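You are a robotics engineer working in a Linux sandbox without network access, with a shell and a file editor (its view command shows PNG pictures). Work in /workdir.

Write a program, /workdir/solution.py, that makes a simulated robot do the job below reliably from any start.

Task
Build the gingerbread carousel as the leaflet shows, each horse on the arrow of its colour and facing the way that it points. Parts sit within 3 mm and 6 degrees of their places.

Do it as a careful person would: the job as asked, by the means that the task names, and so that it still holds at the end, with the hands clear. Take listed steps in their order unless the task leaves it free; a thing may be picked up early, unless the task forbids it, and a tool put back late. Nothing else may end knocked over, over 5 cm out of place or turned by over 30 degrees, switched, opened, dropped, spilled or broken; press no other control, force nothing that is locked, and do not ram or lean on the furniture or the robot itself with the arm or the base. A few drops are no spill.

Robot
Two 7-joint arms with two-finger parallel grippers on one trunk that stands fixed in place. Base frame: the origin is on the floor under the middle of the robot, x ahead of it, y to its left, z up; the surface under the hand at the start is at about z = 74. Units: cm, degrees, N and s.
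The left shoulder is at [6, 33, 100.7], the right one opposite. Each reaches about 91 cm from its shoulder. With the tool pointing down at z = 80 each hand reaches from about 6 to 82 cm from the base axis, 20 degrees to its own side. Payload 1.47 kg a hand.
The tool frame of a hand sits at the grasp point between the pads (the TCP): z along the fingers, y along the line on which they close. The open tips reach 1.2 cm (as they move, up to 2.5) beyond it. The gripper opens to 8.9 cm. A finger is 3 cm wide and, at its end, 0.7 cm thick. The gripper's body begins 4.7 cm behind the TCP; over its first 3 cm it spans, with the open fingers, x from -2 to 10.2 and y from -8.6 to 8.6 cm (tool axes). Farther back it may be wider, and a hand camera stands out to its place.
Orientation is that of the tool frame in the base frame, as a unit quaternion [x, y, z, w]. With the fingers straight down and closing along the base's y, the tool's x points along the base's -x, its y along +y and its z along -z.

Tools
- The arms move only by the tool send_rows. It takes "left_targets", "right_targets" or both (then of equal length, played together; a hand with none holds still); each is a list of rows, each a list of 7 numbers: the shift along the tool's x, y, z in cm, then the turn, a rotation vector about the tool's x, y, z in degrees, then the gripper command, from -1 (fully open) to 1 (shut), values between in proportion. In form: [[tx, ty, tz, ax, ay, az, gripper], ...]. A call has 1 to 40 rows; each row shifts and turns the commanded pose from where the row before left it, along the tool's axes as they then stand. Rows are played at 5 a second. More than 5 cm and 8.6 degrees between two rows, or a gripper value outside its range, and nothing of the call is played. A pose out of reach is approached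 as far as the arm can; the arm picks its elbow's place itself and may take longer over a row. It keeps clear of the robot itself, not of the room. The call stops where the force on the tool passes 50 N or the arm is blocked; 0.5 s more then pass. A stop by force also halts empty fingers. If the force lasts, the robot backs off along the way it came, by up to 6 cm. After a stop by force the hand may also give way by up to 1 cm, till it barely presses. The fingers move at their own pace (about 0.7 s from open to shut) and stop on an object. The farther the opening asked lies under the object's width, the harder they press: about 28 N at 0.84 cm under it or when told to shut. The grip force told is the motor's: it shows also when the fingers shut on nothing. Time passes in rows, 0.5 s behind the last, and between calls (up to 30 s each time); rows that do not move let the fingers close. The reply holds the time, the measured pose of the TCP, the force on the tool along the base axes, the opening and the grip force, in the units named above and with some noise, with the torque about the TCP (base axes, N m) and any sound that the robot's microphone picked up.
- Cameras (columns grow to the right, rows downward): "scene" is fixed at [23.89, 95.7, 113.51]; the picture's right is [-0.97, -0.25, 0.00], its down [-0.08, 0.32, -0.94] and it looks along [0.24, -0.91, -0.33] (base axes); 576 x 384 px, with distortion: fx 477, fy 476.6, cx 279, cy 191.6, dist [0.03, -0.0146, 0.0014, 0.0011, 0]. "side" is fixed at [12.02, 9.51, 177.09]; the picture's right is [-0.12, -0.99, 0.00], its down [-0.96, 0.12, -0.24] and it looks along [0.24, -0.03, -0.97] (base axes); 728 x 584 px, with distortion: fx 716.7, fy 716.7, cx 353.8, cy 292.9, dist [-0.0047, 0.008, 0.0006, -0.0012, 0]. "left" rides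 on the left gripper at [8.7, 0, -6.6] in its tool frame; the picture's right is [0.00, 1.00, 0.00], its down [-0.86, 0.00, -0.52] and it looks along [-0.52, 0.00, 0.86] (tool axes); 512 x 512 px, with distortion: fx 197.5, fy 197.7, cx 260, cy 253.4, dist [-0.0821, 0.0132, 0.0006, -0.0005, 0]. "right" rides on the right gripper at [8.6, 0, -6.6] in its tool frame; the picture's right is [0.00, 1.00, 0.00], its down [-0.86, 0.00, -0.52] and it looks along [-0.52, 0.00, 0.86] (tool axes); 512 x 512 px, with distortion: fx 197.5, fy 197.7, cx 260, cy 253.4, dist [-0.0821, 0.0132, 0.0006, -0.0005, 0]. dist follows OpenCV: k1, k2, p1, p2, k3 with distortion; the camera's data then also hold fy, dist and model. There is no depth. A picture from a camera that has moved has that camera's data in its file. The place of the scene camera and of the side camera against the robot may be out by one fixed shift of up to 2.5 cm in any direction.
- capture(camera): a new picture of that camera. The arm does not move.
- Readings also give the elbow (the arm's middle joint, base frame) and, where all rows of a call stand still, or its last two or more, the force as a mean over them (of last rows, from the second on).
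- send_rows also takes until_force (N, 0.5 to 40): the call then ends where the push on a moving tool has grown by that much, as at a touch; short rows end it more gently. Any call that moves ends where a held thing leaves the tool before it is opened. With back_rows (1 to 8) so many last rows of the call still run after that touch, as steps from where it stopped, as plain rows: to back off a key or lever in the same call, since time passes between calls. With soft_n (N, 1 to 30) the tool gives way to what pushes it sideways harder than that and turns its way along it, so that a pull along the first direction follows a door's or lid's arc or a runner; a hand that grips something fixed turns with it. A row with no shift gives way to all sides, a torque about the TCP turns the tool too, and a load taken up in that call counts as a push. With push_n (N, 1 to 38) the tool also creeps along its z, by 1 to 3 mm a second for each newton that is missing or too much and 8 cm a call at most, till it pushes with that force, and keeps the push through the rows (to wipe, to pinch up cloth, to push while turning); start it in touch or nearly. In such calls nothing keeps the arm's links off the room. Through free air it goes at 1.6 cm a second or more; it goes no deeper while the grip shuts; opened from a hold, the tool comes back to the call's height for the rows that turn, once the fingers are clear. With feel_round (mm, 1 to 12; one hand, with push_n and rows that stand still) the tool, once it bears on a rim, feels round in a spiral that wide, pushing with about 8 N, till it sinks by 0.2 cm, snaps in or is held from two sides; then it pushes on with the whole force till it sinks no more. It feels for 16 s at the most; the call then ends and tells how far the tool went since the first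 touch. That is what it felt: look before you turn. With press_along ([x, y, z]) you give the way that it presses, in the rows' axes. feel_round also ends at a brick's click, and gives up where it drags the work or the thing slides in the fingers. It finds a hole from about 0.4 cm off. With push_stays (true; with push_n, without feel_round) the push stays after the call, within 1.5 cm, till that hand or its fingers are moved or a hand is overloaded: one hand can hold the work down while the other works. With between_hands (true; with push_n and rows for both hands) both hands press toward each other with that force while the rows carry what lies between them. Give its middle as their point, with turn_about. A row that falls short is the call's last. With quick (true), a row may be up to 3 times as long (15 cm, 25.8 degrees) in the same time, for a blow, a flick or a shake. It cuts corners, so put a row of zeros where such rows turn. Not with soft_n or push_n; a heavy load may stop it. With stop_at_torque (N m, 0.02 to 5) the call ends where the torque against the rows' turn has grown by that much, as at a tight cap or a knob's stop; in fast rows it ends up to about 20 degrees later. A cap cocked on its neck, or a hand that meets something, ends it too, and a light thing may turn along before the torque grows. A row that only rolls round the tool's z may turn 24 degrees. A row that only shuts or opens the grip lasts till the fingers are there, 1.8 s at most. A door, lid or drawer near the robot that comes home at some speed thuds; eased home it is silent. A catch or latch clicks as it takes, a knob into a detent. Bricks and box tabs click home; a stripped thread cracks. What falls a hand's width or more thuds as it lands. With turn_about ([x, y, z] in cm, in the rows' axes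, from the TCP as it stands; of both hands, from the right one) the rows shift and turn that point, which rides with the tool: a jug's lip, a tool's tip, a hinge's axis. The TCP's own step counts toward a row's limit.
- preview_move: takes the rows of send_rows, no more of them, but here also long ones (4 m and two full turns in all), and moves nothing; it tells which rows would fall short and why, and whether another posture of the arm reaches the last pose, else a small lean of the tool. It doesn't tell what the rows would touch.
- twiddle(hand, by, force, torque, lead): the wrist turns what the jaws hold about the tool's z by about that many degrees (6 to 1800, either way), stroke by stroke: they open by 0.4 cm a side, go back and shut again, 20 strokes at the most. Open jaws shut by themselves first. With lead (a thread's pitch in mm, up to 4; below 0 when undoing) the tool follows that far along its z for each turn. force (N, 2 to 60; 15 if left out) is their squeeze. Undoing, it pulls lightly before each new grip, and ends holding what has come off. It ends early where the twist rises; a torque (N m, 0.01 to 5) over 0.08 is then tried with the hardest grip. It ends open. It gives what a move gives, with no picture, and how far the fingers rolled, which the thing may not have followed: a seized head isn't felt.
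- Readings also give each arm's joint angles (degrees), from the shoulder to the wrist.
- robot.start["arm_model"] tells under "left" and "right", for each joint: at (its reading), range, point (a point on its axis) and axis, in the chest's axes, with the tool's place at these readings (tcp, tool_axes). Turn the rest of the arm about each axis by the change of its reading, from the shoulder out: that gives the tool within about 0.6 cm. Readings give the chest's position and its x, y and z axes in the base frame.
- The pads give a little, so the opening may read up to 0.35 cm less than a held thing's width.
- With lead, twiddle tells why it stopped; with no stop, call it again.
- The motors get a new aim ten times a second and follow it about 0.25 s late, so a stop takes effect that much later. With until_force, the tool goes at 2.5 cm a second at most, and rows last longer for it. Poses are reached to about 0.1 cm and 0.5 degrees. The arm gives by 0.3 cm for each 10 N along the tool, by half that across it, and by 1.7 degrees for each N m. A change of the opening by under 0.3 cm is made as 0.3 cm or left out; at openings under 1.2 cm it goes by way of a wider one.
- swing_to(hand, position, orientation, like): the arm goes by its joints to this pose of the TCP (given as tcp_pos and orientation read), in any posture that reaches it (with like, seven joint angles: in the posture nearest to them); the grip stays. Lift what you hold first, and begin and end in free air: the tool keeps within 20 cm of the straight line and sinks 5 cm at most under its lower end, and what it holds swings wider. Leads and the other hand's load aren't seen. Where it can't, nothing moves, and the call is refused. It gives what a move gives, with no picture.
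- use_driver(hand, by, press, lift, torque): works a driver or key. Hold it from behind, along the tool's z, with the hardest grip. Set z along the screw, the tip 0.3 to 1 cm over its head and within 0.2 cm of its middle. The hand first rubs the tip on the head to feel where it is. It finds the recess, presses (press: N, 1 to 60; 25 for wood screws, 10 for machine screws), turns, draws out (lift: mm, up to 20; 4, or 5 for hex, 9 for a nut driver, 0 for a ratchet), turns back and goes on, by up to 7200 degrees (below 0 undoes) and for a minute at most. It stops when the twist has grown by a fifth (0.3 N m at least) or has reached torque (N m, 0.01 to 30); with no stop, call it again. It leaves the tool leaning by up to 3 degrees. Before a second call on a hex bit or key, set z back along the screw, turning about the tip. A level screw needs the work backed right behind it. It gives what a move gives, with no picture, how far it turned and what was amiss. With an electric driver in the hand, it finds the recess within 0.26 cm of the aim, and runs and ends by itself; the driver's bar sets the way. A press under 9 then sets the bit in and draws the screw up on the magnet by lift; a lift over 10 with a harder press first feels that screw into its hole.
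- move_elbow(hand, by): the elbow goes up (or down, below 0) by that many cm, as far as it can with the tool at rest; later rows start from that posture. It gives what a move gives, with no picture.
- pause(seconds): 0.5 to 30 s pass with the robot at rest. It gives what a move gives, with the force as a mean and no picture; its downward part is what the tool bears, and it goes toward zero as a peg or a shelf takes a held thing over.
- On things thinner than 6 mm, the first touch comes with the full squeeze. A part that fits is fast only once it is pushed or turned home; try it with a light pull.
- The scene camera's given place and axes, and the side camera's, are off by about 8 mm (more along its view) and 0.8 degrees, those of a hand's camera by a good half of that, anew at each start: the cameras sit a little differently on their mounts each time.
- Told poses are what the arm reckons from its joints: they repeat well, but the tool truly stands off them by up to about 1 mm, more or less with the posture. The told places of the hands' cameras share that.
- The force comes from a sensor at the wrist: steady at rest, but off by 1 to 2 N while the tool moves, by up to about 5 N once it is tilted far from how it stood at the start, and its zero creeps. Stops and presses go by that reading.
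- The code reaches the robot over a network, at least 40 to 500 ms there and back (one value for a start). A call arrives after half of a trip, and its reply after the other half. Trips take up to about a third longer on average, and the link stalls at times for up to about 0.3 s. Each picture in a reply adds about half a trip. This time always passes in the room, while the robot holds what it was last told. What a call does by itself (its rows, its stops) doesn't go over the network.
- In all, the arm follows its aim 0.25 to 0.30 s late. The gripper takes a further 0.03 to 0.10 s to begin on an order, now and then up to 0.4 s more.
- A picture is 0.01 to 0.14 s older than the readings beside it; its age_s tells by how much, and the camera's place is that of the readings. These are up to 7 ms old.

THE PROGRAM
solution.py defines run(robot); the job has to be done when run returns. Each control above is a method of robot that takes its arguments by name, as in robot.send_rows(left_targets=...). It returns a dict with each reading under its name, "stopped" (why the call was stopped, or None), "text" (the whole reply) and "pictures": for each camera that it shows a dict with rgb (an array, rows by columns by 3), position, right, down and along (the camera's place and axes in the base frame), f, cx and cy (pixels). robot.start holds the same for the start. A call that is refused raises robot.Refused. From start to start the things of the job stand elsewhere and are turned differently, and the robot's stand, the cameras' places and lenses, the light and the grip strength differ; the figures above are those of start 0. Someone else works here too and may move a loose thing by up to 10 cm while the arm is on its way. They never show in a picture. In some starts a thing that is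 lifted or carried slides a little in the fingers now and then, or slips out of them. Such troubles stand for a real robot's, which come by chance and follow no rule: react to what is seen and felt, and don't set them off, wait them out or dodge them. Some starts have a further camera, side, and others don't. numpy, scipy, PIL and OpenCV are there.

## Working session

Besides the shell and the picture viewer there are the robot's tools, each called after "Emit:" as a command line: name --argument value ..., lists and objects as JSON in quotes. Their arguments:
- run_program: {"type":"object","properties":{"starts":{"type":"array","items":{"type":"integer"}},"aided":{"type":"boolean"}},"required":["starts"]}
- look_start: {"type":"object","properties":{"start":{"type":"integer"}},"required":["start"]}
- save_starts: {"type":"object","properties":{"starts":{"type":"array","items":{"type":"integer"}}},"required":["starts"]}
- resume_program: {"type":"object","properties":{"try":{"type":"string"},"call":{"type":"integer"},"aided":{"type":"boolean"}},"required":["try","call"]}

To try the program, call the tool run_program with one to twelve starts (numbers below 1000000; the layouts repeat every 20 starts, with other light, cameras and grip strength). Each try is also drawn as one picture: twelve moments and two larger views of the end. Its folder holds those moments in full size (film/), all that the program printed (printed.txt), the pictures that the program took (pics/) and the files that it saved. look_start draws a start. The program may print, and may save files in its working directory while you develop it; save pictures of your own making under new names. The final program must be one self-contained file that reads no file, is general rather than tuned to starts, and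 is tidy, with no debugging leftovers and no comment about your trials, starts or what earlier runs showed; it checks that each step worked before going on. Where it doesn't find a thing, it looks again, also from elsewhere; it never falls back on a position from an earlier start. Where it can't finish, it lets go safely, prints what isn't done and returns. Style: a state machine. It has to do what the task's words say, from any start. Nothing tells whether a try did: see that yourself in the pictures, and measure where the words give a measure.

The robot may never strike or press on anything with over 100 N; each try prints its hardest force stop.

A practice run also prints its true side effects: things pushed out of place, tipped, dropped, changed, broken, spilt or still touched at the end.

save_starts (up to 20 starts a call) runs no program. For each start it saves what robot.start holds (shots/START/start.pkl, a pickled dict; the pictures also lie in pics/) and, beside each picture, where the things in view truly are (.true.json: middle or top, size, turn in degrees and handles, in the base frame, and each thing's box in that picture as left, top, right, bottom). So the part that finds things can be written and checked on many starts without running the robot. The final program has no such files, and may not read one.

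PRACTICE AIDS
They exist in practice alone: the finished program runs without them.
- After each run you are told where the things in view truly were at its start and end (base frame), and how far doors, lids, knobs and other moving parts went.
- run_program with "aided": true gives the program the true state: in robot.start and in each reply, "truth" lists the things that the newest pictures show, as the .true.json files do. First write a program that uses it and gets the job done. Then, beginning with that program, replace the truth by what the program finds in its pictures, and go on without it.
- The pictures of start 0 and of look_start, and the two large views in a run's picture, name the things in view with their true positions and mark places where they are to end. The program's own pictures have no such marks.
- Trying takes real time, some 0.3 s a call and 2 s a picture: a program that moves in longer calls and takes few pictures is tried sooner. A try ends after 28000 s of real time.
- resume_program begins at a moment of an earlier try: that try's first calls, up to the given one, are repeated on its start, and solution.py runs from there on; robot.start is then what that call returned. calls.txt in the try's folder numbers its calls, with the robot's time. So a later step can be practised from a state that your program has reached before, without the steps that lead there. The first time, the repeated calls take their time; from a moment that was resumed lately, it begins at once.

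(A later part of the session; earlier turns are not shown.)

View /workdir/v/a.png

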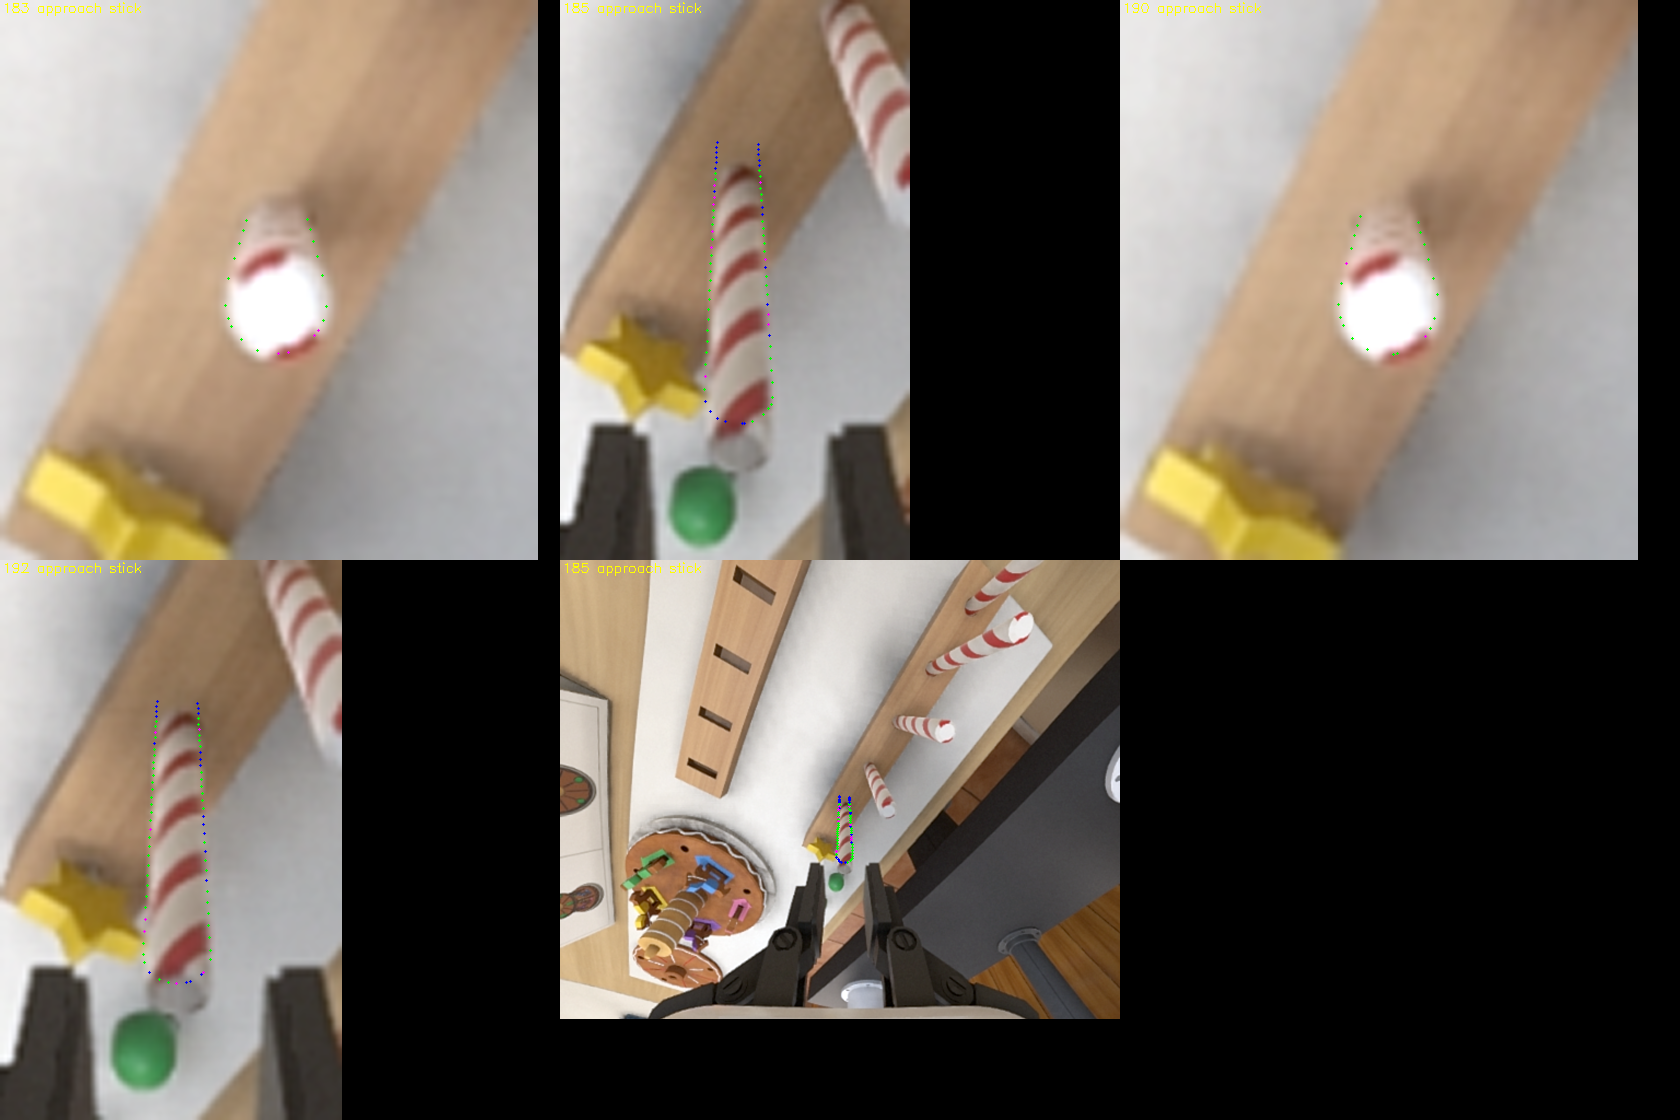

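```bash
cd /workdir && ls && wc -l src/*.py && cat mk.sh && cat tr.sh && cat src/a_head.py src/b_models.py
```

```text
a.txt
b.txt
ba0.py
ba1.py
cal0.pkl
cal1.pkl
cal8.pkl
dev.py
devrun.py
devx.py
e1.py
e2.py
e3.py
e4.py
e5.py
e6.py
e7.py
e8.py
e9.py
lib.py
mk.sh
pics
runs
shape.py
shots
solution.py
src
start0
t.py
t2.py
tr.sh
util.py
v
x1.py
xlib.py
  155 src/a_head.py
   97 src/b_models.py
  270 src/c_vision.py
  171 src/d_motion.py
  441 src/e_job.py
 1134 total
# sh mk.sh [run n state [extra.py]]
cd /workdir; cat src/*.py dev.py devrun.py > solution.py
if [ -n "$2" ]; then python -c "
import pickle,zlib,base64
S=pickle.load(open('runs/$1/states.pkl','rb'))[$2,'$3']
print('STATE=',base64.b64encode(zlib.compress(pickle.dumps(S))))" >> solution.py; fi
[ -f extra.py ] && cat extra.py >> solution.py
python -c "import ast;ast.parse(open('solution.py').read())"
sed -e 's/send_rows //; s/  */ /g; s/until_force/uf/; s/\[\([a-z_]*\) [a-z ]*\]/\1/' runs/$1/trace.txt | cut -c1-${2:-170}
"""Builds the gingerbread carousel.

Each hand camera is first calibrated on the carousel's base. Every part is then found by its
colours, measured by fitting a solid model to the edges in the pictures, gripped lightly, measured
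again in the fingers and lowered into its seat under a force guard. Units: cm, degrees, N.
"""
import cv2
import numpy as np
from scipy.ndimage import gaussian_filter1d, map_coordinates
from scipy.optimize import least_squares
from scipy.spatial import ConvexHull
from scipy.spatial.transform import Rotation


# ---------------------------------------------------------------------------------- geometry

def pose(place=(0, 0, 0), rotation=None):
    """A 4 x 4 rigid transform."""
    T = np.eye(4)
    T[:3, 3] = place
    if rotation is not None:
        T[:3, :3] = rotation.as_matrix()
    return T


def turn(axes, *angles):
    return pose(rotation=Rotation.from_euler(axes, angles if len(angles) > 1 else angles[0], degrees=True))


def upright(place, yaw=0.0):
    return pose(place) @ turn('z', yaw)


def pointing_down(place, yaw, pitch=0.0, roll=0.0):
    """A tool pose with the fingers down and the camera's side toward yaw."""
    return upright(place, yaw) @ turn('XYX', 180, -pitch, roll)


def step(six):
    """The transform of a shift (cm) and a rotation vector (degrees)."""
    return pose(six[:3], Rotation.from_rotvec(six[3:], degrees=True))


def unstep(T):
    return np.r_[T[:3, 3], Rotation.from_matrix(T[:3, :3]).as_rotvec(degrees=True)]


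def inverse(T):
    return np.linalg.inv(T)


def apply(T, points):
    return np.asarray(points, float) @ T[:3, :3].T + T[:3, 3]


def shifted(T, by):
    return pose(by) @ T


def raised(T, by):
    return shifted(T, (0, 0, by))


def yaw_of(T):
    return np.degrees(np.arctan2(T[1, 0], T[0, 0]))


def tilt_of(T):
    return np.degrees(np.arccos(min(1.0, abs(T[2, 2]))))


def wrap(angle):
    return (angle + 180) % 360 - 180


def apart(A, B):
    """The level distance between two poses."""
    return np.linalg.norm(A[:2, 3] - B[:2, 3])


def unit(vectors):
    return vectors / np.linalg.norm(vectors, axis=-1, keepdims=True)


def lattice(*axes):
    return np.stack(np.meshgrid(*axes, indexing='ij'), -1).reshape(-1, len(axes))


def span(reach, pitch):
    count = int(round(reach / pitch))
    return np.arange(-count, count + 1) * pitch


class Solid:
    """A convex piece of a model. Its colour may be None (any); a mute piece only hides others."""

    def __init__(self, colour, points, mute=False):
        hull = ConvexHull(points)
        facet, corner = np.nonzero(hull.neighbors > np.arange(len(hull.neighbors))[:, None])
        self.colour, self.mute = colour, mute
        self.points = hull.points[hull.vertices]
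        self.centre = self.points.mean(0)
        self.radius = np.linalg.norm(self.points - self.centre, axis=1).max()
        self.facets = hull.equations
        self.planes = np.unique(hull.equations.round(6), axis=0)
        self.sides = np.c_[facet, hull.neighbors[facet, corner]]
        self.ends = hull.points[hull.simplices[facet[:, None], (corner[:, None] + [1, 2]) % 3]]

    def outline(self, eye, spacing):
        """Points along the silhouette seen from eye, and the outward directions across the view."""
        facing = self.facets[:, :3] @ eye + self.facets[:, 3] > 0
        ends = self.ends[facing[self.sides[:, 0]] != facing[self.sides[:, 1]]]
        if not len(ends):
            return np.zeros((0, 3)), np.zeros((0, 3))
        across = np.cross(ends[:, 1] - ends[:, 0], unit(ends.mean(1) - eye))
        lengths = np.linalg.norm(across, axis=1)
        total = np.cumsum(lengths)
        marks = np.arange(spacing / 2, total[-1], spacing)
        which = np.searchsorted(total, marks)
        share = ((total[which] - marks) / lengths[which])[:, None]
        points = ends[which, 0] * share + ends[which, 1] * (1 - share)
        outward = unit(across[which])
        return points, outward * np.sign(np.sum(outward * (points - self.centre), 1))[:, None]

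    def ranges(self, eye, rays):
        """How far each ray from eye runs till it meets the piece (inf if it misses)."""
        ranges = np.full(len(rays), np.inf)
        near = np.linalg.norm(np.cross(rays, self.centre - eye), axis=1) < self.radius
        slope = rays[near] @ self.planes[:, :3].T + 1e-12
        crossing = -(self.planes[:, :3] @ eye + self.planes[:, 3]) / slope
        enter = np.where(slope < 0, crossing, 0).max(1, initial=0)
        leave = np.where(slope > 0, crossing, np.inf).min(1)
        ranges[near] = np.where(enter < leave, enter, np.inf)
        return ranges


def lathe(profile, at=(0, 0), sides=32):
    """The corners of a body of revolution with the given (radius, height) profile."""
    angles = (np.arange(sides) + 0.5) * 2 * np.pi / sides
    return [(at[0] + r * np.cos(a), at[1] + r * np.sin(a), z) for r, z in profile for a in angles]


def disc(radius, low, high, at=(0, 0), sides=32):
    return lathe([(radius, low), (radius, high)], at, sides)


def slab(outline, thickness):
    """The corners of an upright plate with the given (x, z) outline."""
    return [(x, y, z) for x, z in outline for y in (-thickness / 2, thickness / 2)]


def box(xs, ys, zs):
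    return lattice(xs, ys, zs)


# ---------------------------------------------------------------------------- the kit's parts

ARROW_COLOURS = ('yellow', 'purple', 'pink', 'blue', 'green')
HOLES = [turn('z', 72 * k) @ pose((7.8, 0, 0)) for k in range(5)]
SLOTS = [turn('z', 72 * k + 36) @ upright((6.4, 0, 0), 90) for k in range(5)]


def base_model(colours):
    """The base, with its origin in the middle of its top."""
    model = [Solid('brown', disc(9.4, -1.5, 0), mute=True), Solid(None, disc(1.84, 0, 0.002))]
    for hole, slot, colour in zip(HOLES, SLOTS, colours):
        head = [(x, y, z) for x, y in ((1.8, -1.5), (1.8, 1.5), (3.22, 0)) for z in (0, 0.066)]
        model += [Solid('dark', disc(0.52, 0, 0.002, hole[:2, 3], 16)),
                  Solid(colour, apply(slot, box((-1.92, 1.8), (-1.11, 1.11), (0, 0.066)))),
                  Solid(colour, apply(slot, head)),
                  Solid('dark', apply(slot, box((-1.53, 1.53), (-0.43, 0.43), (0.066, 0.068))))]
    return model


def horse_model(colour):
    """A horse that faces +x, with its origin under the middle of its foot."""
    dough = [
        [(-1.3, 0), (1.3, 0), (1.48, 0.2), (1.48, 1.93), (-1.48, 1.93), (-1.48, 0.2)],
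        [(-1.46, 1.93), (-0.95, 1.93), (-0.76, 3.0), (-1.43, 2.73)],
        [(-1.43, 2.73), (-0.76, 3.0), (-1.83, 3.53)],
        [(0.61, 1.93), (1.22, 1.93), (1.22, 3.0), (0.61, 3.0)],
        [(1.75, 2.43), (2.02, 2.55), (1.88, 3.5), (1.55, 3.7), (1.55, 3.03)],
        [(-0.76, 3.0), (-0.1, 2.88), (1.55, 3.03), (1.55, 4.24), (-1.52, 4.24), (-1.83, 3.53)],
        [(-2.5, 3.0), (-2.35, 2.96), (-1.83, 3.53), (-1.52, 4.24), (-2.11, 4.38), (-2.5, 3.66)],
        [(0.47, 4.24), (1.55, 4.24), (1.88, 5.57), (1.73, 6.0), (1.48, 5.8), (0.8, 5.2)],
        [(1.55, 4.65), (2.36, 4.26), (2.51, 4.6), (2.25, 5.12), (1.88, 5.57), (1.5, 5.2)]]
    icing = [[(-1.11, 4.4), (0.45, 4.38), (0.43, 4.26), (-1.1, 4.26)],
             [(-1.1, 4.26), (0.43, 4.26), (0.3, 3.48), (-0.4, 3.15), (-1.01, 3.46)],
             [(0.45, 4.55), (0.8, 4.48), (1.07, 5.03), (0.72, 5.43)],
             [(1.07, 5.03), (1.55, 5.46), (1.42, 5.85), (0.72, 5.43)]]
    return [Solid('brown', slab(part, 0.8)) for part in dough] + [Solid(colour, slab(part, 0.9)) for part in icing]


def star_model():
    """The star in the x-z plane, with its origin at the end of its pin."""
    corners = [((0.83 if k % 2 else 1.67) * np.sin(k * np.pi / 5), 3.6 + (0.83 if k % 2 else 1.67) * np.cos(k * np.pi / 5))
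               for k in range(10)]
    rays = [[corners[k - 1], corners[k], corners[k + 1], (0, 3.6)] for k in range(0, 10, 2)]
    return [Solid('yellow', slab(ray, 0.8)) for ray in rays] + [Solid(None, disc(0.225, 0, 2.8, sides=12))]


def piping(start, end):
    """A line of white icing on the roof, between two (radius, angle) places."""
    a, b = (radius * np.array([np.cos(np.radians(angle)), np.sin(np.radians(angle))]) for radius, angle in (start, end))
    side = 0.1 * unit(b - a)[::-1] * [1, -1]
    return Solid('white', [(*corner, z) for corner in (a - side, a + side, b - side, b + side) for z in (0.8, 0.94)])


def roof_model():
    """The roof, with its origin in the middle of its underside."""
    model = [Solid('brown', disc(9.65, 0, 0.8, sides=72)), Solid('brown', disc(2.05, 0.8, 2.4)), Solid(None, disc(0.72, 2.4, 2.402))]
    model += [Solid(None, disc(0.65, 0.8, 0.802, hole[:2, 3], 20)) for hole in HOLES]
    model += [piping((3.05, angle), (6.25, angle)) for angle in range(0, 360, 72)]
    return model + [piping((9.35, angle), (9.03, angle + half)) for angle in range(0, 360, 18) for half in (-9, 9)]


def column_model():
    model = [Solid('tan', lathe([(1.68, 0), (1.8, 0.15), (1.8, 2.55)]))]
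    for ring in 2.68 + 1.53 * np.arange(5):
        model += [Solid('white', disc(1.91, ring - 0.125, ring + 0.125)), Solid('tan', disc(1.8, ring + 0.125, min(ring + 1.405, 9.6)))]
    return model + [Solid('tan', lathe([(0.55, 9.6), (0.55, 10.3), (0.3, 10.8)], sides=16))]


STICK = [Solid('candy', lathe([(0.4, 0), (0.49, 0.1), (0.49, 11.5), (0.4, 11.6)], sides=24))]
GUMDROP = [Solid('green', lathe([(1.11, 0), (1.11, 1.2), (0.87, 1.85), (0.4, 2.14), (0.05, 2.19)]))]
CONE = [Solid('tan', lathe([(2.6, 0), (2.6, 1.9), (2.41, 2.45), (0.7, 5.74)])), Solid('dark', disc(0.28, 5.74, 5.742, sides=12))]
STAR, ROOF, COLUMN = star_model(), roof_model(), column_model()

# Plainer shapes for the search, in the colours that the parts blur to from afar.
PLAIN_STICK = [Solid('striped', disc(0.49, 0, 11.6, sides=12))]
PLAIN_COLUMN = [Solid('wafer', disc(1.85, 0, 9.6))]
PLAIN_ROOF = [Solid('brown', disc(9.05, 0.7, 0.8)), Solid('brown', disc(2.05, 0.8, 2.4))]
PLAIN_ROOF += [Solid('white', disc(0.65, 0.8, 0.802, hole[:2, 3], 12)) for hole in HOLES]


def finger_reach(opening):
    """How far the fingertips lie beyond the TCP."""
    return float(np.interp(opening, [1, 4, 7, 8.9], [2.5, 2.3, 1.85, 1.2]))


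def hand_model(opening):
    """The gripper and its camera in the tool frame."""
    tip, half = finger_reach(opening), opening / 2
    model = [box((-3, 3.4), (-5.8, 5.8), (-20, -5.2)), box((-6, -3), (-2, 2), (-14, -7.3))]
    for side in (-1, 1):
        link = [(half + 0.2, tip - 4), (half + 1.5, tip - 4), (5.8 + 0.32 * opening, tip - 6.5), (5.8, -5.5), (1.2, -5.5)]
        model += [box((-1.52, 1.52), (side * half, side * (half + 0.72)), (tip - 3.9, tip)),
                  box((-0.95, 0.95), (side * half, side * (half + 1.45)), (tip - 4.2, tip - 0.8)),
                  [(x, side * y, z) for x in (-1.35, 1.35) for y, z in link]]
    return [Solid('dark', points) for points in model]
```

```bash
cd /workdir && cat src/c_vision.py
```

```text
# ------------------------------------------------------------------------------------ vision

# Hue (middle, half width) and the least and greatest saturation of each colour.
COLOURS = {
    'brown': (22, 8, 0.52, 1.1), 'tan': (35, 6, 0.49, 0.8), 'wafer': (34, 6, 0.25, 0.8), 'yellow': (52, 12, 0.40, 1.1),
    'green': (125, 35, 0.27, 1.1), 'blue': (213, 25, 0.30, 1.1), 'purple': (275, 28, 0.25, 1.1),
    'pink': (333, 20, 0.25, 0.66), 'red': (0, 13, 0.40, 1.1), 'white': (0, 360, -1, 0.25),
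}


def ramp(values, width):
    return np.clip(0.5 + values / width, 0, 1)


def colour_cast(rgb):
    """The tint that the camera gives to white, from the palest of the picture's bright places."""
    pixels = cv2.resize(rgb[:300], None, fx=0.25, fy=0.25, interpolation=cv2.INTER_AREA).reshape(-1, 3) + 1
    value = pixels.max(1)
    pixels = pixels[(value >= min(np.percentile(value, 40), 200)) & (value < 255)]
    paleness = pixels.min(1) / pixels.max(1)
    pixels = pixels[paleness >= np.percentile(paleness, 75)]
    return np.median(pixels / pixels.mean(1, keepdims=True), axis=0)


class View:
    """One picture. mount is the camera's true pose against the one that the robot tells."""

    def __init__(self, picture, mount=np.eye(4), offset=(0, 0, 0), cast=None):
        axes = np.c_[picture['right'], picture['down'], picture['along']]
        self.told = pose(np.add(picture['position'], offset), Rotation.from_matrix(axes))
        self.pose = self.told @ mount
        self.focal = np.array([picture['f'], picture.get('fy', picture['f'])])
        self.middle = np.array([picture['cx'], picture['cy']])
        self.distortion = picture.get('dist', np.zeros(5))
        rgb = np.asarray(picture['rgb'], np.float32)
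        self.cast = colour_cast(rgb) if cast is None else cast
        self.rgb = (rgb / self.cast * 215 / np.percentile(rgb.max(2), 88)).astype(np.float32)
        self.masks, self.others, self.open_rows = {}, [], len(self.rgb)

    @property
    def eye(self):
        return self.pose[:3, 3]

    def project(self, points):
        local = (points - self.eye) @ self.pose[:3, :3]
        x, y = np.moveaxis(local[..., :2] / np.maximum(local[..., 2:], 1e-3), -1, 0)
        k1, k2, p1, p2, k3 = self.distortion
        r = np.minimum(x * x + y * y, 5.0)
        gain = 1 + r * (k1 + r * (k2 + r * k3))
        bent = np.stack([x * gain + 2 * p1 * x * y + p2 * (r + 2 * x * x),
                         y * gain + 2 * p2 * x * y + p1 * (r + 2 * y * y)], -1)
        return bent * self.focal + self.middle

    def shows(self, pixels, margin=4):
        return np.all((pixels > margin) & (pixels < np.array(self.rgb.shape[1::-1]) - 1 - margin), -1)

    def mask(self, colour):
        """How well each pixel has the colour, from 0 to 1."""
        if colour not in self.masks:
            hsv = cv2.cvtColor(cv2.GaussianBlur(self.rgb, (0, 0), 0.6) / 255, cv2.COLOR_RGB2HSV)
            hue, saturation, value = np.moveaxis(hsv, -1, 0)
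            if colour == 'dark':
                mask = ramp(0.27 - value, 0.2)
            elif colour == 'striped':
                red, green, blue = np.moveaxis(cv2.GaussianBlur(self.rgb, (0, 0), 1.2) + 25, -1, 0)
                mask = ramp(np.log(red * blue / green ** 2) - 0.06, 0.08) * ramp(red / blue - 1.05, 0.1) * ramp(25 - abs(wrap(hue)), 10)
            elif colour == 'candy':
                mask = np.maximum(self.mask('red'), self.mask('white'))
            else:
                middle, half, least, most = COLOURS[colour]
                mask = (ramp(half - abs(wrap(hue - middle)), 0.5 * half) * ramp(saturation - least, 0.12)
                        * ramp(most - saturation, 0.12) * ramp(value - (0.25 if colour == 'white' else 0.08), 0.08))
            self.masks[colour] = mask.astype(np.float32)
        return self.masks[colour]

    def match(self, colours, pixels):
        """How well pixels[i] (any shape) have colours[i]; 0.5 where the colour is None."""
        result = np.full(pixels.shape[:-1], 0.5)
        for colour in set(colours) - {None}:
            rows = colours == colour
            result[rows] = sample(self.mask(colour), pixels[rows])
        return result


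def sample(image, pixels):
    return map_coordinates(image, [pixels[..., 1], pixels[..., 0]], order=1)


def first_hit(model, eye, rays):
    """For each ray, the index of the first piece of the model that it meets (-1: none), and how far."""
    ranges = np.array([piece.ranges(eye, rays) for piece in model] + [np.full(len(rays), 1e6)])
    index = ranges.argmin(0)
    return np.where(index == len(model), -1, index), ranges.min(0)


class Contour:
    """The edges of a model that a view should show, in the model's frame.

    others lists further (model, pose) pairs that may stand in the way.
    """

    def __init__(self, view, model, T, others=(), spacing=1.5):
        eye = apply(inverse(T), view.eye)
        self.view, self.pixel = view, np.linalg.norm(eye - model[0].centre) / view.focal[0]
        lines = [(i, *piece.outline(eye, spacing * self.pixel)) for i, piece in enumerate(model) if not piece.mute]
        owner = np.concatenate([np.full(len(points), i) for i, points, _ in lines])
        points, outward = (np.vstack([line[k] for line in lines]) for k in (1, 2))
        colours = np.array([piece.colour for piece in model] + ['none'], object)
        depth = np.linalg.norm(points - eye, axis=1)
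        inner, _ = first_hit(model, eye, unit(points - 0.7 * self.pixel * outward - eye))
        keep = (inner == owner) & view.shows(view.project(apply(T, points)))
        probes = unit(points + 0.7 * self.pixel * outward - eye)
        outer, outer_depth = first_hit(model, eye, probes)
        keep &= (colours[outer] != colours[owner]) & (outer_depth > depth - 1.0)
        for other, U in [*others, *view.others]:
            for side in (-2, 2):
                rays = unit(apply(inverse(U) @ T, points + side * self.pixel * outward) - apply(inverse(U), view.eye))
                keep &= first_hit(other, apply(inverse(U), view.eye), rays)[1] > depth - 0.3
        self.points, self.outward, self.colours = points[keep], outward[keep], colours[owner][keep]

    def contrast(self, poses, margin=1.5):
        """For each pose, the sum over the edges of how much more of their colour lies inside than outside."""
        sides = self.points[:, None] + np.array([-1, 1])[:, None] * margin * self.pixel * self.outward[:, None]
        world = np.einsum('nsj,pij->nspi', sides, poses[:, :3, :3]) + poses[:, :3, 3]
        match = self.view.match(self.colours, self.view.project(world))
        return (match[:, 0] - match[:, 1]).sum(0)

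    def seek(self, T, reach):
        """Finds the picture's edge near each point, within reach pixels along the normal."""
        view = self.view
        start = view.project(apply(T, self.points))
        tangent = np.cross(self.outward, unit(self.points - apply(inverse(T), view.eye)))
        along = unit(view.project(apply(T, self.points + 0.01 * tangent)) - start)
        self.normal = along[:, ::-1] * [1, -1]
        self.normal *= np.sign(np.sum(self.normal * (view.project(apply(T, self.points + 0.01 * self.outward)) - start), 1))[:, None]
        offsets = span(reach + 2, 0.25)
        line = start[:, None] + offsets[:, None] * self.normal[:, None]
        strip = line[:, :, None] + np.array([-0.8, 0, 0.8])[:, None] * along[:, None, None]
        rgb = np.stack([sample(view.rgb[..., c], strip) for c in range(3)], -1)
        across = gaussian_filter1d(rgb.mean(2), 2.4, axis=1, order=1, mode='nearest') * 4
        sideways = gaussian_filter1d(rgb[:, :, 2] - rgb[:, :, 0], 2.4, axis=1, mode='nearest') / 1.6
        strength = np.linalg.norm(across, axis=2)
        match = view.match(self.colours, line)
        merit = (strength - np.linalg.norm(sideways, axis=2))[:, 6:-6]
        merit *= (0.3 + match[:, :-12]) * (1.3 - match[:, 12:]) * np.exp(-0.5 * (offsets[6:-6] / (reach + 0.5)) ** 2)
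        before, peak, after = strength[:, 5:-7], strength[:, 6:-6], strength[:, 7:-5]
        merit *= (peak >= before) & (peak >= after)
        best = np.arange(len(merit)), merit.argmax(1)
        a, b, c = before[best], peak[best], after[best]
        offset = offsets[6:-6][best[1]] + 0.25 * np.clip((a - c) / (2 * (a - 2 * b + c) - 1e-9), -1, 1)
        self.found = start + offset[:, None] * self.normal
        self.weight = np.clip(merit[best] / 8, 0, 1) * (b > 3)

    def errors(self, T):
        return np.sum((self.view.project(apply(T, self.points)) - self.found) * self.normal, 1)


class Fit:
    """A pose of a model, refined till its edges lie on those of the views.

    slack says how far (cm, degrees) the truth may lie from the guess, along and about the axes of
    pivot (the model's own if left out); 0 holds a freedom fixed. support is the share of the
    model's edges that were met.
    """
    NOISE, SWELL = 0.6, 0.04    # the scatter of edges (pixels), and how much too fat or thin (cm) a model may be

    def __init__(self, views, model, guess, slack, others=(), pivot=None, reaches=(3, 2, 1.5)):
        pivot = guess if pivot is None else pivot
        slack, change, rest = np.r_[slack, self.SWELL], np.zeros(7), inverse(pivot) @ guess
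        free = np.flatnonzero(slack)
        for reach in reaches:
            contours = [Contour(view, model, pivot @ step(change[:6]) @ rest, others) for view in views]
            for contour in contours:
                contour.seek(pivot @ step(change[:6]) @ rest, reach)
            weight = np.concatenate([contour.weight for contour in contours])

            def errors(x):
                return np.concatenate([contour.errors(pivot @ step(x[:6]) @ rest) + x[6] / contour.pixel for contour in contours])

            for scale in (reach / 2, reach / 3, reach / 4, reach / 4):
                error = errors(change)
                slope = np.array([errors(change + 0.01 * np.eye(7)[k]) - error for k in free]).T / 0.01
                trust = weight / (1 + (error / scale) ** 2) / self.NOISE ** 2
                information = slope.T @ (slope * trust[:, None]) + np.diag(slack[free] ** -2)
                change[free] -= np.linalg.solve(information, slope.T @ (trust * error) + change[free] / slack[free] ** 2)
        self.pose, self.change, self.contours, self.count = pivot @ step(change[:6]) @ rest, change, contours, len(weight)
        self.spread = np.linalg.inv(information)[:-1, :-1]
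        self.support = float(np.sum(np.sqrt(weight) * (abs(errors(change)) < 0.8)) / max(self.count, 12))


def best_pose(views, model, guess, changes, others=(), pivot=None, margin=1.5):
    """Of the changes to guess, the one whose outline best parts the model's colours, and its score (1 at most)."""
    pivot = guess if pivot is None else pivot
    moves = np.tile(np.eye(4), (len(changes), 1, 1))
    moves[:, :3, :3], moves[:, :3, 3] = Rotation.from_rotvec(changes[:, 3:], degrees=True).as_matrix(), changes[:, :3]
    poses = pivot @ moves @ inverse(pivot) @ guess
    contours = [Contour(view, model, guess, others, spacing=2.5) for view in views]
    scores = sum(contour.contrast(poses, margin) for contour in contours)
    return poses[scores.argmax()], float(scores.max() / max(10, sum(len(contour.points) for contour in contours)))


def level_changes(reach, pitch, yaws=(0,)):
    return lattice(span(reach, pitch), span(reach, pitch), [0], [0], [0], yaws)


GRID_X, GRID_Y = np.arange(12, 80, 0.4), np.arange(-70, 70, 0.4)


def likely_places(views, marks, height, spacing):
    """Places on the table, best first, where the views show a thing's marks.

    A mark is (colour, height over the thing's origin, radius of a ring, share of it in that colour);
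    a share below 0 counts against the place.
    """
    total, seen = 0, 0
    for view in views:
        score, inside = 0, True
        for colour, z, radius, share in marks:
            pixels = view.project(lattice(GRID_X, GRID_Y, [height + z])).reshape(len(GRID_X), len(GRID_Y), 2)
            ring = abs(np.hypot(*np.meshgrid(*[span(radius + 0.8, 0.4)] * 2)) - radius) < 0.25 + 0.11 * radius
            score += np.minimum(cv2.filter2D(sample(view.mask(colour), pixels), -1, ring / ring.sum()) / share, 1.5)
            inside &= view.shows(pixels) & (pixels[..., 1] < view.open_rows)
        total, seen = total + inside * np.minimum(score / sum(mark[3] > 0 for mark in marks), 1.2), seen + inside
    score = cv2.GaussianBlur(total / (seen + 0.3), (0, 0), 0.7)
    places = []
    while score.max() > 0.25 and len(places) < 14:
        i, j = np.unravel_index(score.argmax(), score.shape)
        places.append(np.array([GRID_X[i], GRID_Y[j], height]))
        score[np.hypot(GRID_X[:, None] - GRID_X[i], GRID_Y - GRID_Y[j]) < spacing] = 0
    return places


def arrow_ring(view, place):
    """How far (cm) the arrows round a place are from an even ring, the base's pose, and their colours in order.

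    The base's x axis runs through the first hole after the green arrow.
    """
    ground = lattice(span(10, 0.2), span(10, 0.2), [0])
    ground = place + ground[np.linalg.norm(ground, axis=1) < 10]
    weights = np.array([sample(view.mask(colour), view.project(ground)) > 0.7 for colour in ARROW_COLOURS])
    if weights.sum(1).min() < 40:
        return np.inf, None, None
    spots = np.array([np.median(ground[weight], axis=0) for weight in weights])
    centre = spots.mean(0)
    angles = np.degrees(np.arctan2(*(spots - centre).T[1::-1]))
    order = np.argsort((angles - angles[ARROW_COLOURS.index('green')] - 1) % 360)
    offsets = angles[order] - 72 * np.arange(5) - 40
    base = upright(centre, offsets[0] + wrap(offsets - offsets[0]).mean())
    misses = [np.linalg.norm(apply(base @ slot, (0.45, 0, 0)) - spot) for slot, spot in zip(SLOTS, spots[order])]
    return np.mean(misses), base, [ARROW_COLOURS[k] for k in order]


def calibrate(views, base):
    """The camera's mount and the base's pose that explain where each view sees the base.

    Each view comes with the base's pose as fitted in that view alone.
    """
    def errors(x):
        mount, T = step(x[:6]), upright(x[6:9], x[9])
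        rows = [x[:6] / [0.5, 0.5, 0.5, 0.5, 0.5, 0.5]]
        for view, fit in views:
            seen = view.told @ mount @ inverse(view.pose) @ fit.pose
            spread = fit.spread + np.diag([0.03] * 3 + [0.06] * 3) ** 2
            rows.append(np.linalg.solve(np.linalg.cholesky(spread), unstep(inverse(seen) @ T)))
        return np.concatenate(rows)

    result = least_squares(errors, np.r_[np.zeros(6), base[:3, 3], yaw_of(base)], loss='soft_l1', f_scale=2.0)
    return step(result.x[:6]), upright(result.x[6:9], result.x[9]), np.sqrt(np.mean(result.fun[6:] ** 2))
```

```bash
cd /workdir && cat src/d_motion.py
```

```text
# ------------------------------------------------------------------------------------ motion

FULL_OPENING = 8.9
CAMERA = np.array([8.7, 0, -6.6])       # in the tool frame


class Mishap(Exception):
    """The job can't be finished."""


def joint_chain(model, angles):
    """The elbow's place and the tool's pose, in the chest's frame, at these joint angles."""
    axes = unit(np.array(model['axis'], float))
    turns = Rotation.from_rotvec(axes * (np.asarray(angles) - model['at'])[:, None], degrees=True).as_matrix()
    R, shift, joints = np.eye(3), np.zeros(3), []
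    for point, joint_turn in zip(np.array(model['point'], float), turns):
        joints.append(R @ point + shift)
        shift, R = shift + R @ (point - joint_turn @ point), R @ joint_turn
    return joints[3], R @ model['tcp'] + shift, R @ np.array(model['tool_axes']).T


class Arm:
    """One arm with its gripper and camera. readings is shared by both arms."""

    def __init__(self, robot, side, readings):
        self.robot, self.side, self.readings = robot, side, readings
        self.sign = 1 if side == 'left' else -1
        self.model = robot.start['arm_model'][side]
        self.chest = np.array(readings['chest position'], float)
        self.shoulder = pose(self.chest + self.model['point'][1])
        self.mount, self.cast = np.eye(4), None
        self.offset, self.eye_offset = np.zeros(3), np.zeros(3)     # what the told places of the TCP and the camera lack
        self.aim = self.tool
        self.asked = FULL_OPENING

    @property
    def tool(self):
        return pose(self.readings[self.side + '_tcp_pos'] + self.offset, Rotation.from_quat(self.readings[self.side + '_orientation']))

    @property
    def opening(self):
        return self.readings[self.side + '_opening']

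    @property
    def squeeze(self):
        return self.readings[self.side + '_grip_force']

    @property
    def force(self):
        return np.array(self.readings[self.side + '_force'])

    def heading(self, T):
        offset = T[:2, 3] - self.shoulder[:2, 3]
        return np.degrees(np.arctan2(offset[1], offset[0]))

    def note(self, reply):
        """Keeps a reply's readings. True if its move ran to the end."""
        self.readings.update(reply)
        if 'heard: crash' in reply['text']:
            raise Mishap('something broke')
        miss = unstep(inverse(self.aim) @ self.tool)
        if reply['stopped'] or np.linalg.norm(miss[:3]) > 0.6 or np.linalg.norm(miss[3:]) > 2.5:
            self.aim = self.tool
            return False
        return True

    def posture(self, goal):
        """Joint angles for the pose, with the elbow up and no farther out than the shoulder."""
        heading = self.heading(goal)
        usual = np.array([-self.sign * heading, 0, 0, 115, 0, 65, -self.sign * np.clip(wrap(heading - yaw_of(goal)), -165, 165)])
        low, high = np.array(self.model['range'], float).T + [[3], [-3]]
        low[0], high[0] = -85, 85

        def errors(angles):
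            elbow, place, axes = joint_chain(self.model, angles)
            twist = Rotation.from_matrix(goal[:3, :3].T @ axes).as_rotvec()
            outward = max(0, self.sign * (elbow[1] - self.model['point'][1][1]) + 3) if self.side == 'right' else 0
            return np.r_[place + self.chest - goal[:3, 3], 30 * twist, 0.002 * (angles - usual)[[0, 2]], 0.15 * outward]

        return least_squares(errors, np.clip(usual, low + 1, high - 1), bounds=(low, high)).x

    def farthest(self, height):
        """How far from the shoulder the TCP can stand at this height with the fingers down."""
        return 7.6 + np.sqrt(max(63 ** 2 - (height + 24.7 - self.shoulder[2, 3]) ** 2, 0))

    def within_reach(self, T):
        """T, or the nearest place at its height that the arm reaches."""
        way, reach = (T - self.shoulder)[:3, 3] * [1, 1, 0], apart(T, self.shoulder)
        return shifted(T, way * (np.clip(reach, 22, self.farthest(T[2, 3])) / reach - 1))

    def level_way(self, start, goal, pace):
        """Legs from start to goal on which the wrist turns the way that keeps it within its range."""
        first, last = (self.heading(T) + wrap(yaw_of(T) - self.heading(T)) for T in (start, goal))
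        return [(pointing_down((start[:3, 3] + goal[:3, 3]) / 2, (first + last) / 2), pace), (goal, pace)]

    def swing(self, goal):
        """Goes through free air, by the joints if the robot finds a way."""
        try:
            reply = self.robot.swing_to(hand=self.side, position=(goal[:3, 3] - self.offset).tolist(), like=self.posture(goal).tolist(),
                                        orientation=Rotation.from_matrix(goal[:3, :3]).as_quat().tolist())
        except self.robot.Refused:
            return self.move(*self.level_way(self.aim, goal, 3))
        self.aim = goal
        return self.note(reply)

    def move(self, *legs, **guards):
        """Goes along straight lines and settles; each leg is a (pose, cm per row) pair. True if nothing stopped it."""
        rows, jaws = [], 1 - 2 * self.asked / FULL_OPENING
        for goal, pace in legs:
            start = self.aim
            shift, twist = goal[:3, 3] - start[:3, 3], unstep(inverse(start) @ goal)[3:]
            count = int(np.ceil(max(np.linalg.norm(shift) / pace, np.linalg.norm(twist) / 8, 1)))
            for k in range(count):
                axes = (start @ step(np.r_[0, 0, 0, twist * k / count]))[:3, :3]
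                rows.append([*(axes.T @ shift / count), *(twist / count), jaws])
            self.aim = goal
        return self.send(rows + [[0] * 6 + [jaws]], **guards)

    def send(self, rows, **guards):
        for first in range(0, len(rows), 40):
            reply = self.robot.send_rows(**{self.side + '_targets': np.array(rows[first:first + 40]).tolist()}, **guards)
            if reply['stopped']:
                break
        return self.note(reply)

    def grip(self, *openings):
        """Takes the jaws to these openings, one after the other."""
        self.asked = openings[-1]
        self.send([[0] * 6 + [1 - 2 * opening / FULL_OPENING] for opening in openings])

    def pinch(self, width, under, force):
        """Shuts on a brittle thing till it is held with this force. False if nothing is there.

        The jaws press hard once they are asked for a millimetre less than a rigid thing's width. Short
        of that their force varies from one shutting to the next, so they try till it is enough.
        """
        self.grip(width + 0.02)
        for attempt in range(12):
            if self.squeeze >= force * (1 if attempt < 8 else 0.6):
                return True
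            if self.squeeze > 0.6:
                width = max(width, self.opening - 0.03)
            self.grip(width + 0.5, width - under)
        return False

    def look(self):
        view = View(self.robot.capture(camera=self.side)['pictures'][self.side], self.mount, self.eye_offset, self.cast)
        view.tool, view.open_rows = self.tool, 0.6 * len(view.rgb)
        view.others = [(hand_model(self.opening), view.tool)]
        return view

    def adopt(self, views, mount, shift):
        """Takes on a calibration, and makes the told places of the TCP agree with those of the camera."""
        terms = np.vstack([np.c_[view.tool[:3, :3], np.eye(3)] for view in views] + [np.c_[np.zeros((3, 3)), 0.3 * np.eye(3)]])
        gaps = np.concatenate([view.told[:3, 3] - view.tool[:3, 3] for view in views] + [np.zeros(3)])
        self.mount, self.cast = mount, np.median([view.cast for view in views], axis=0)
        self.eye_offset, self.offset = shift, shift + np.linalg.lstsq(terms, gaps, rcond=None)[0][3:]
        self.aim = shifted(self.aim, self.offset)

    def lower(self, goal, pace, force):
        """Goes to goal under a force guard. True if it got there, False if it was stopped twice at one height."""
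        height = None
        while not self.move((goal, pace), until_force=force):
            if self.tool[2, 3] < goal[2, 3] + 0.12:
                break
            if height is not None and height - self.tool[2, 3] < 0.15:
                return False
            height = self.tool[2, 3]
        return True
```

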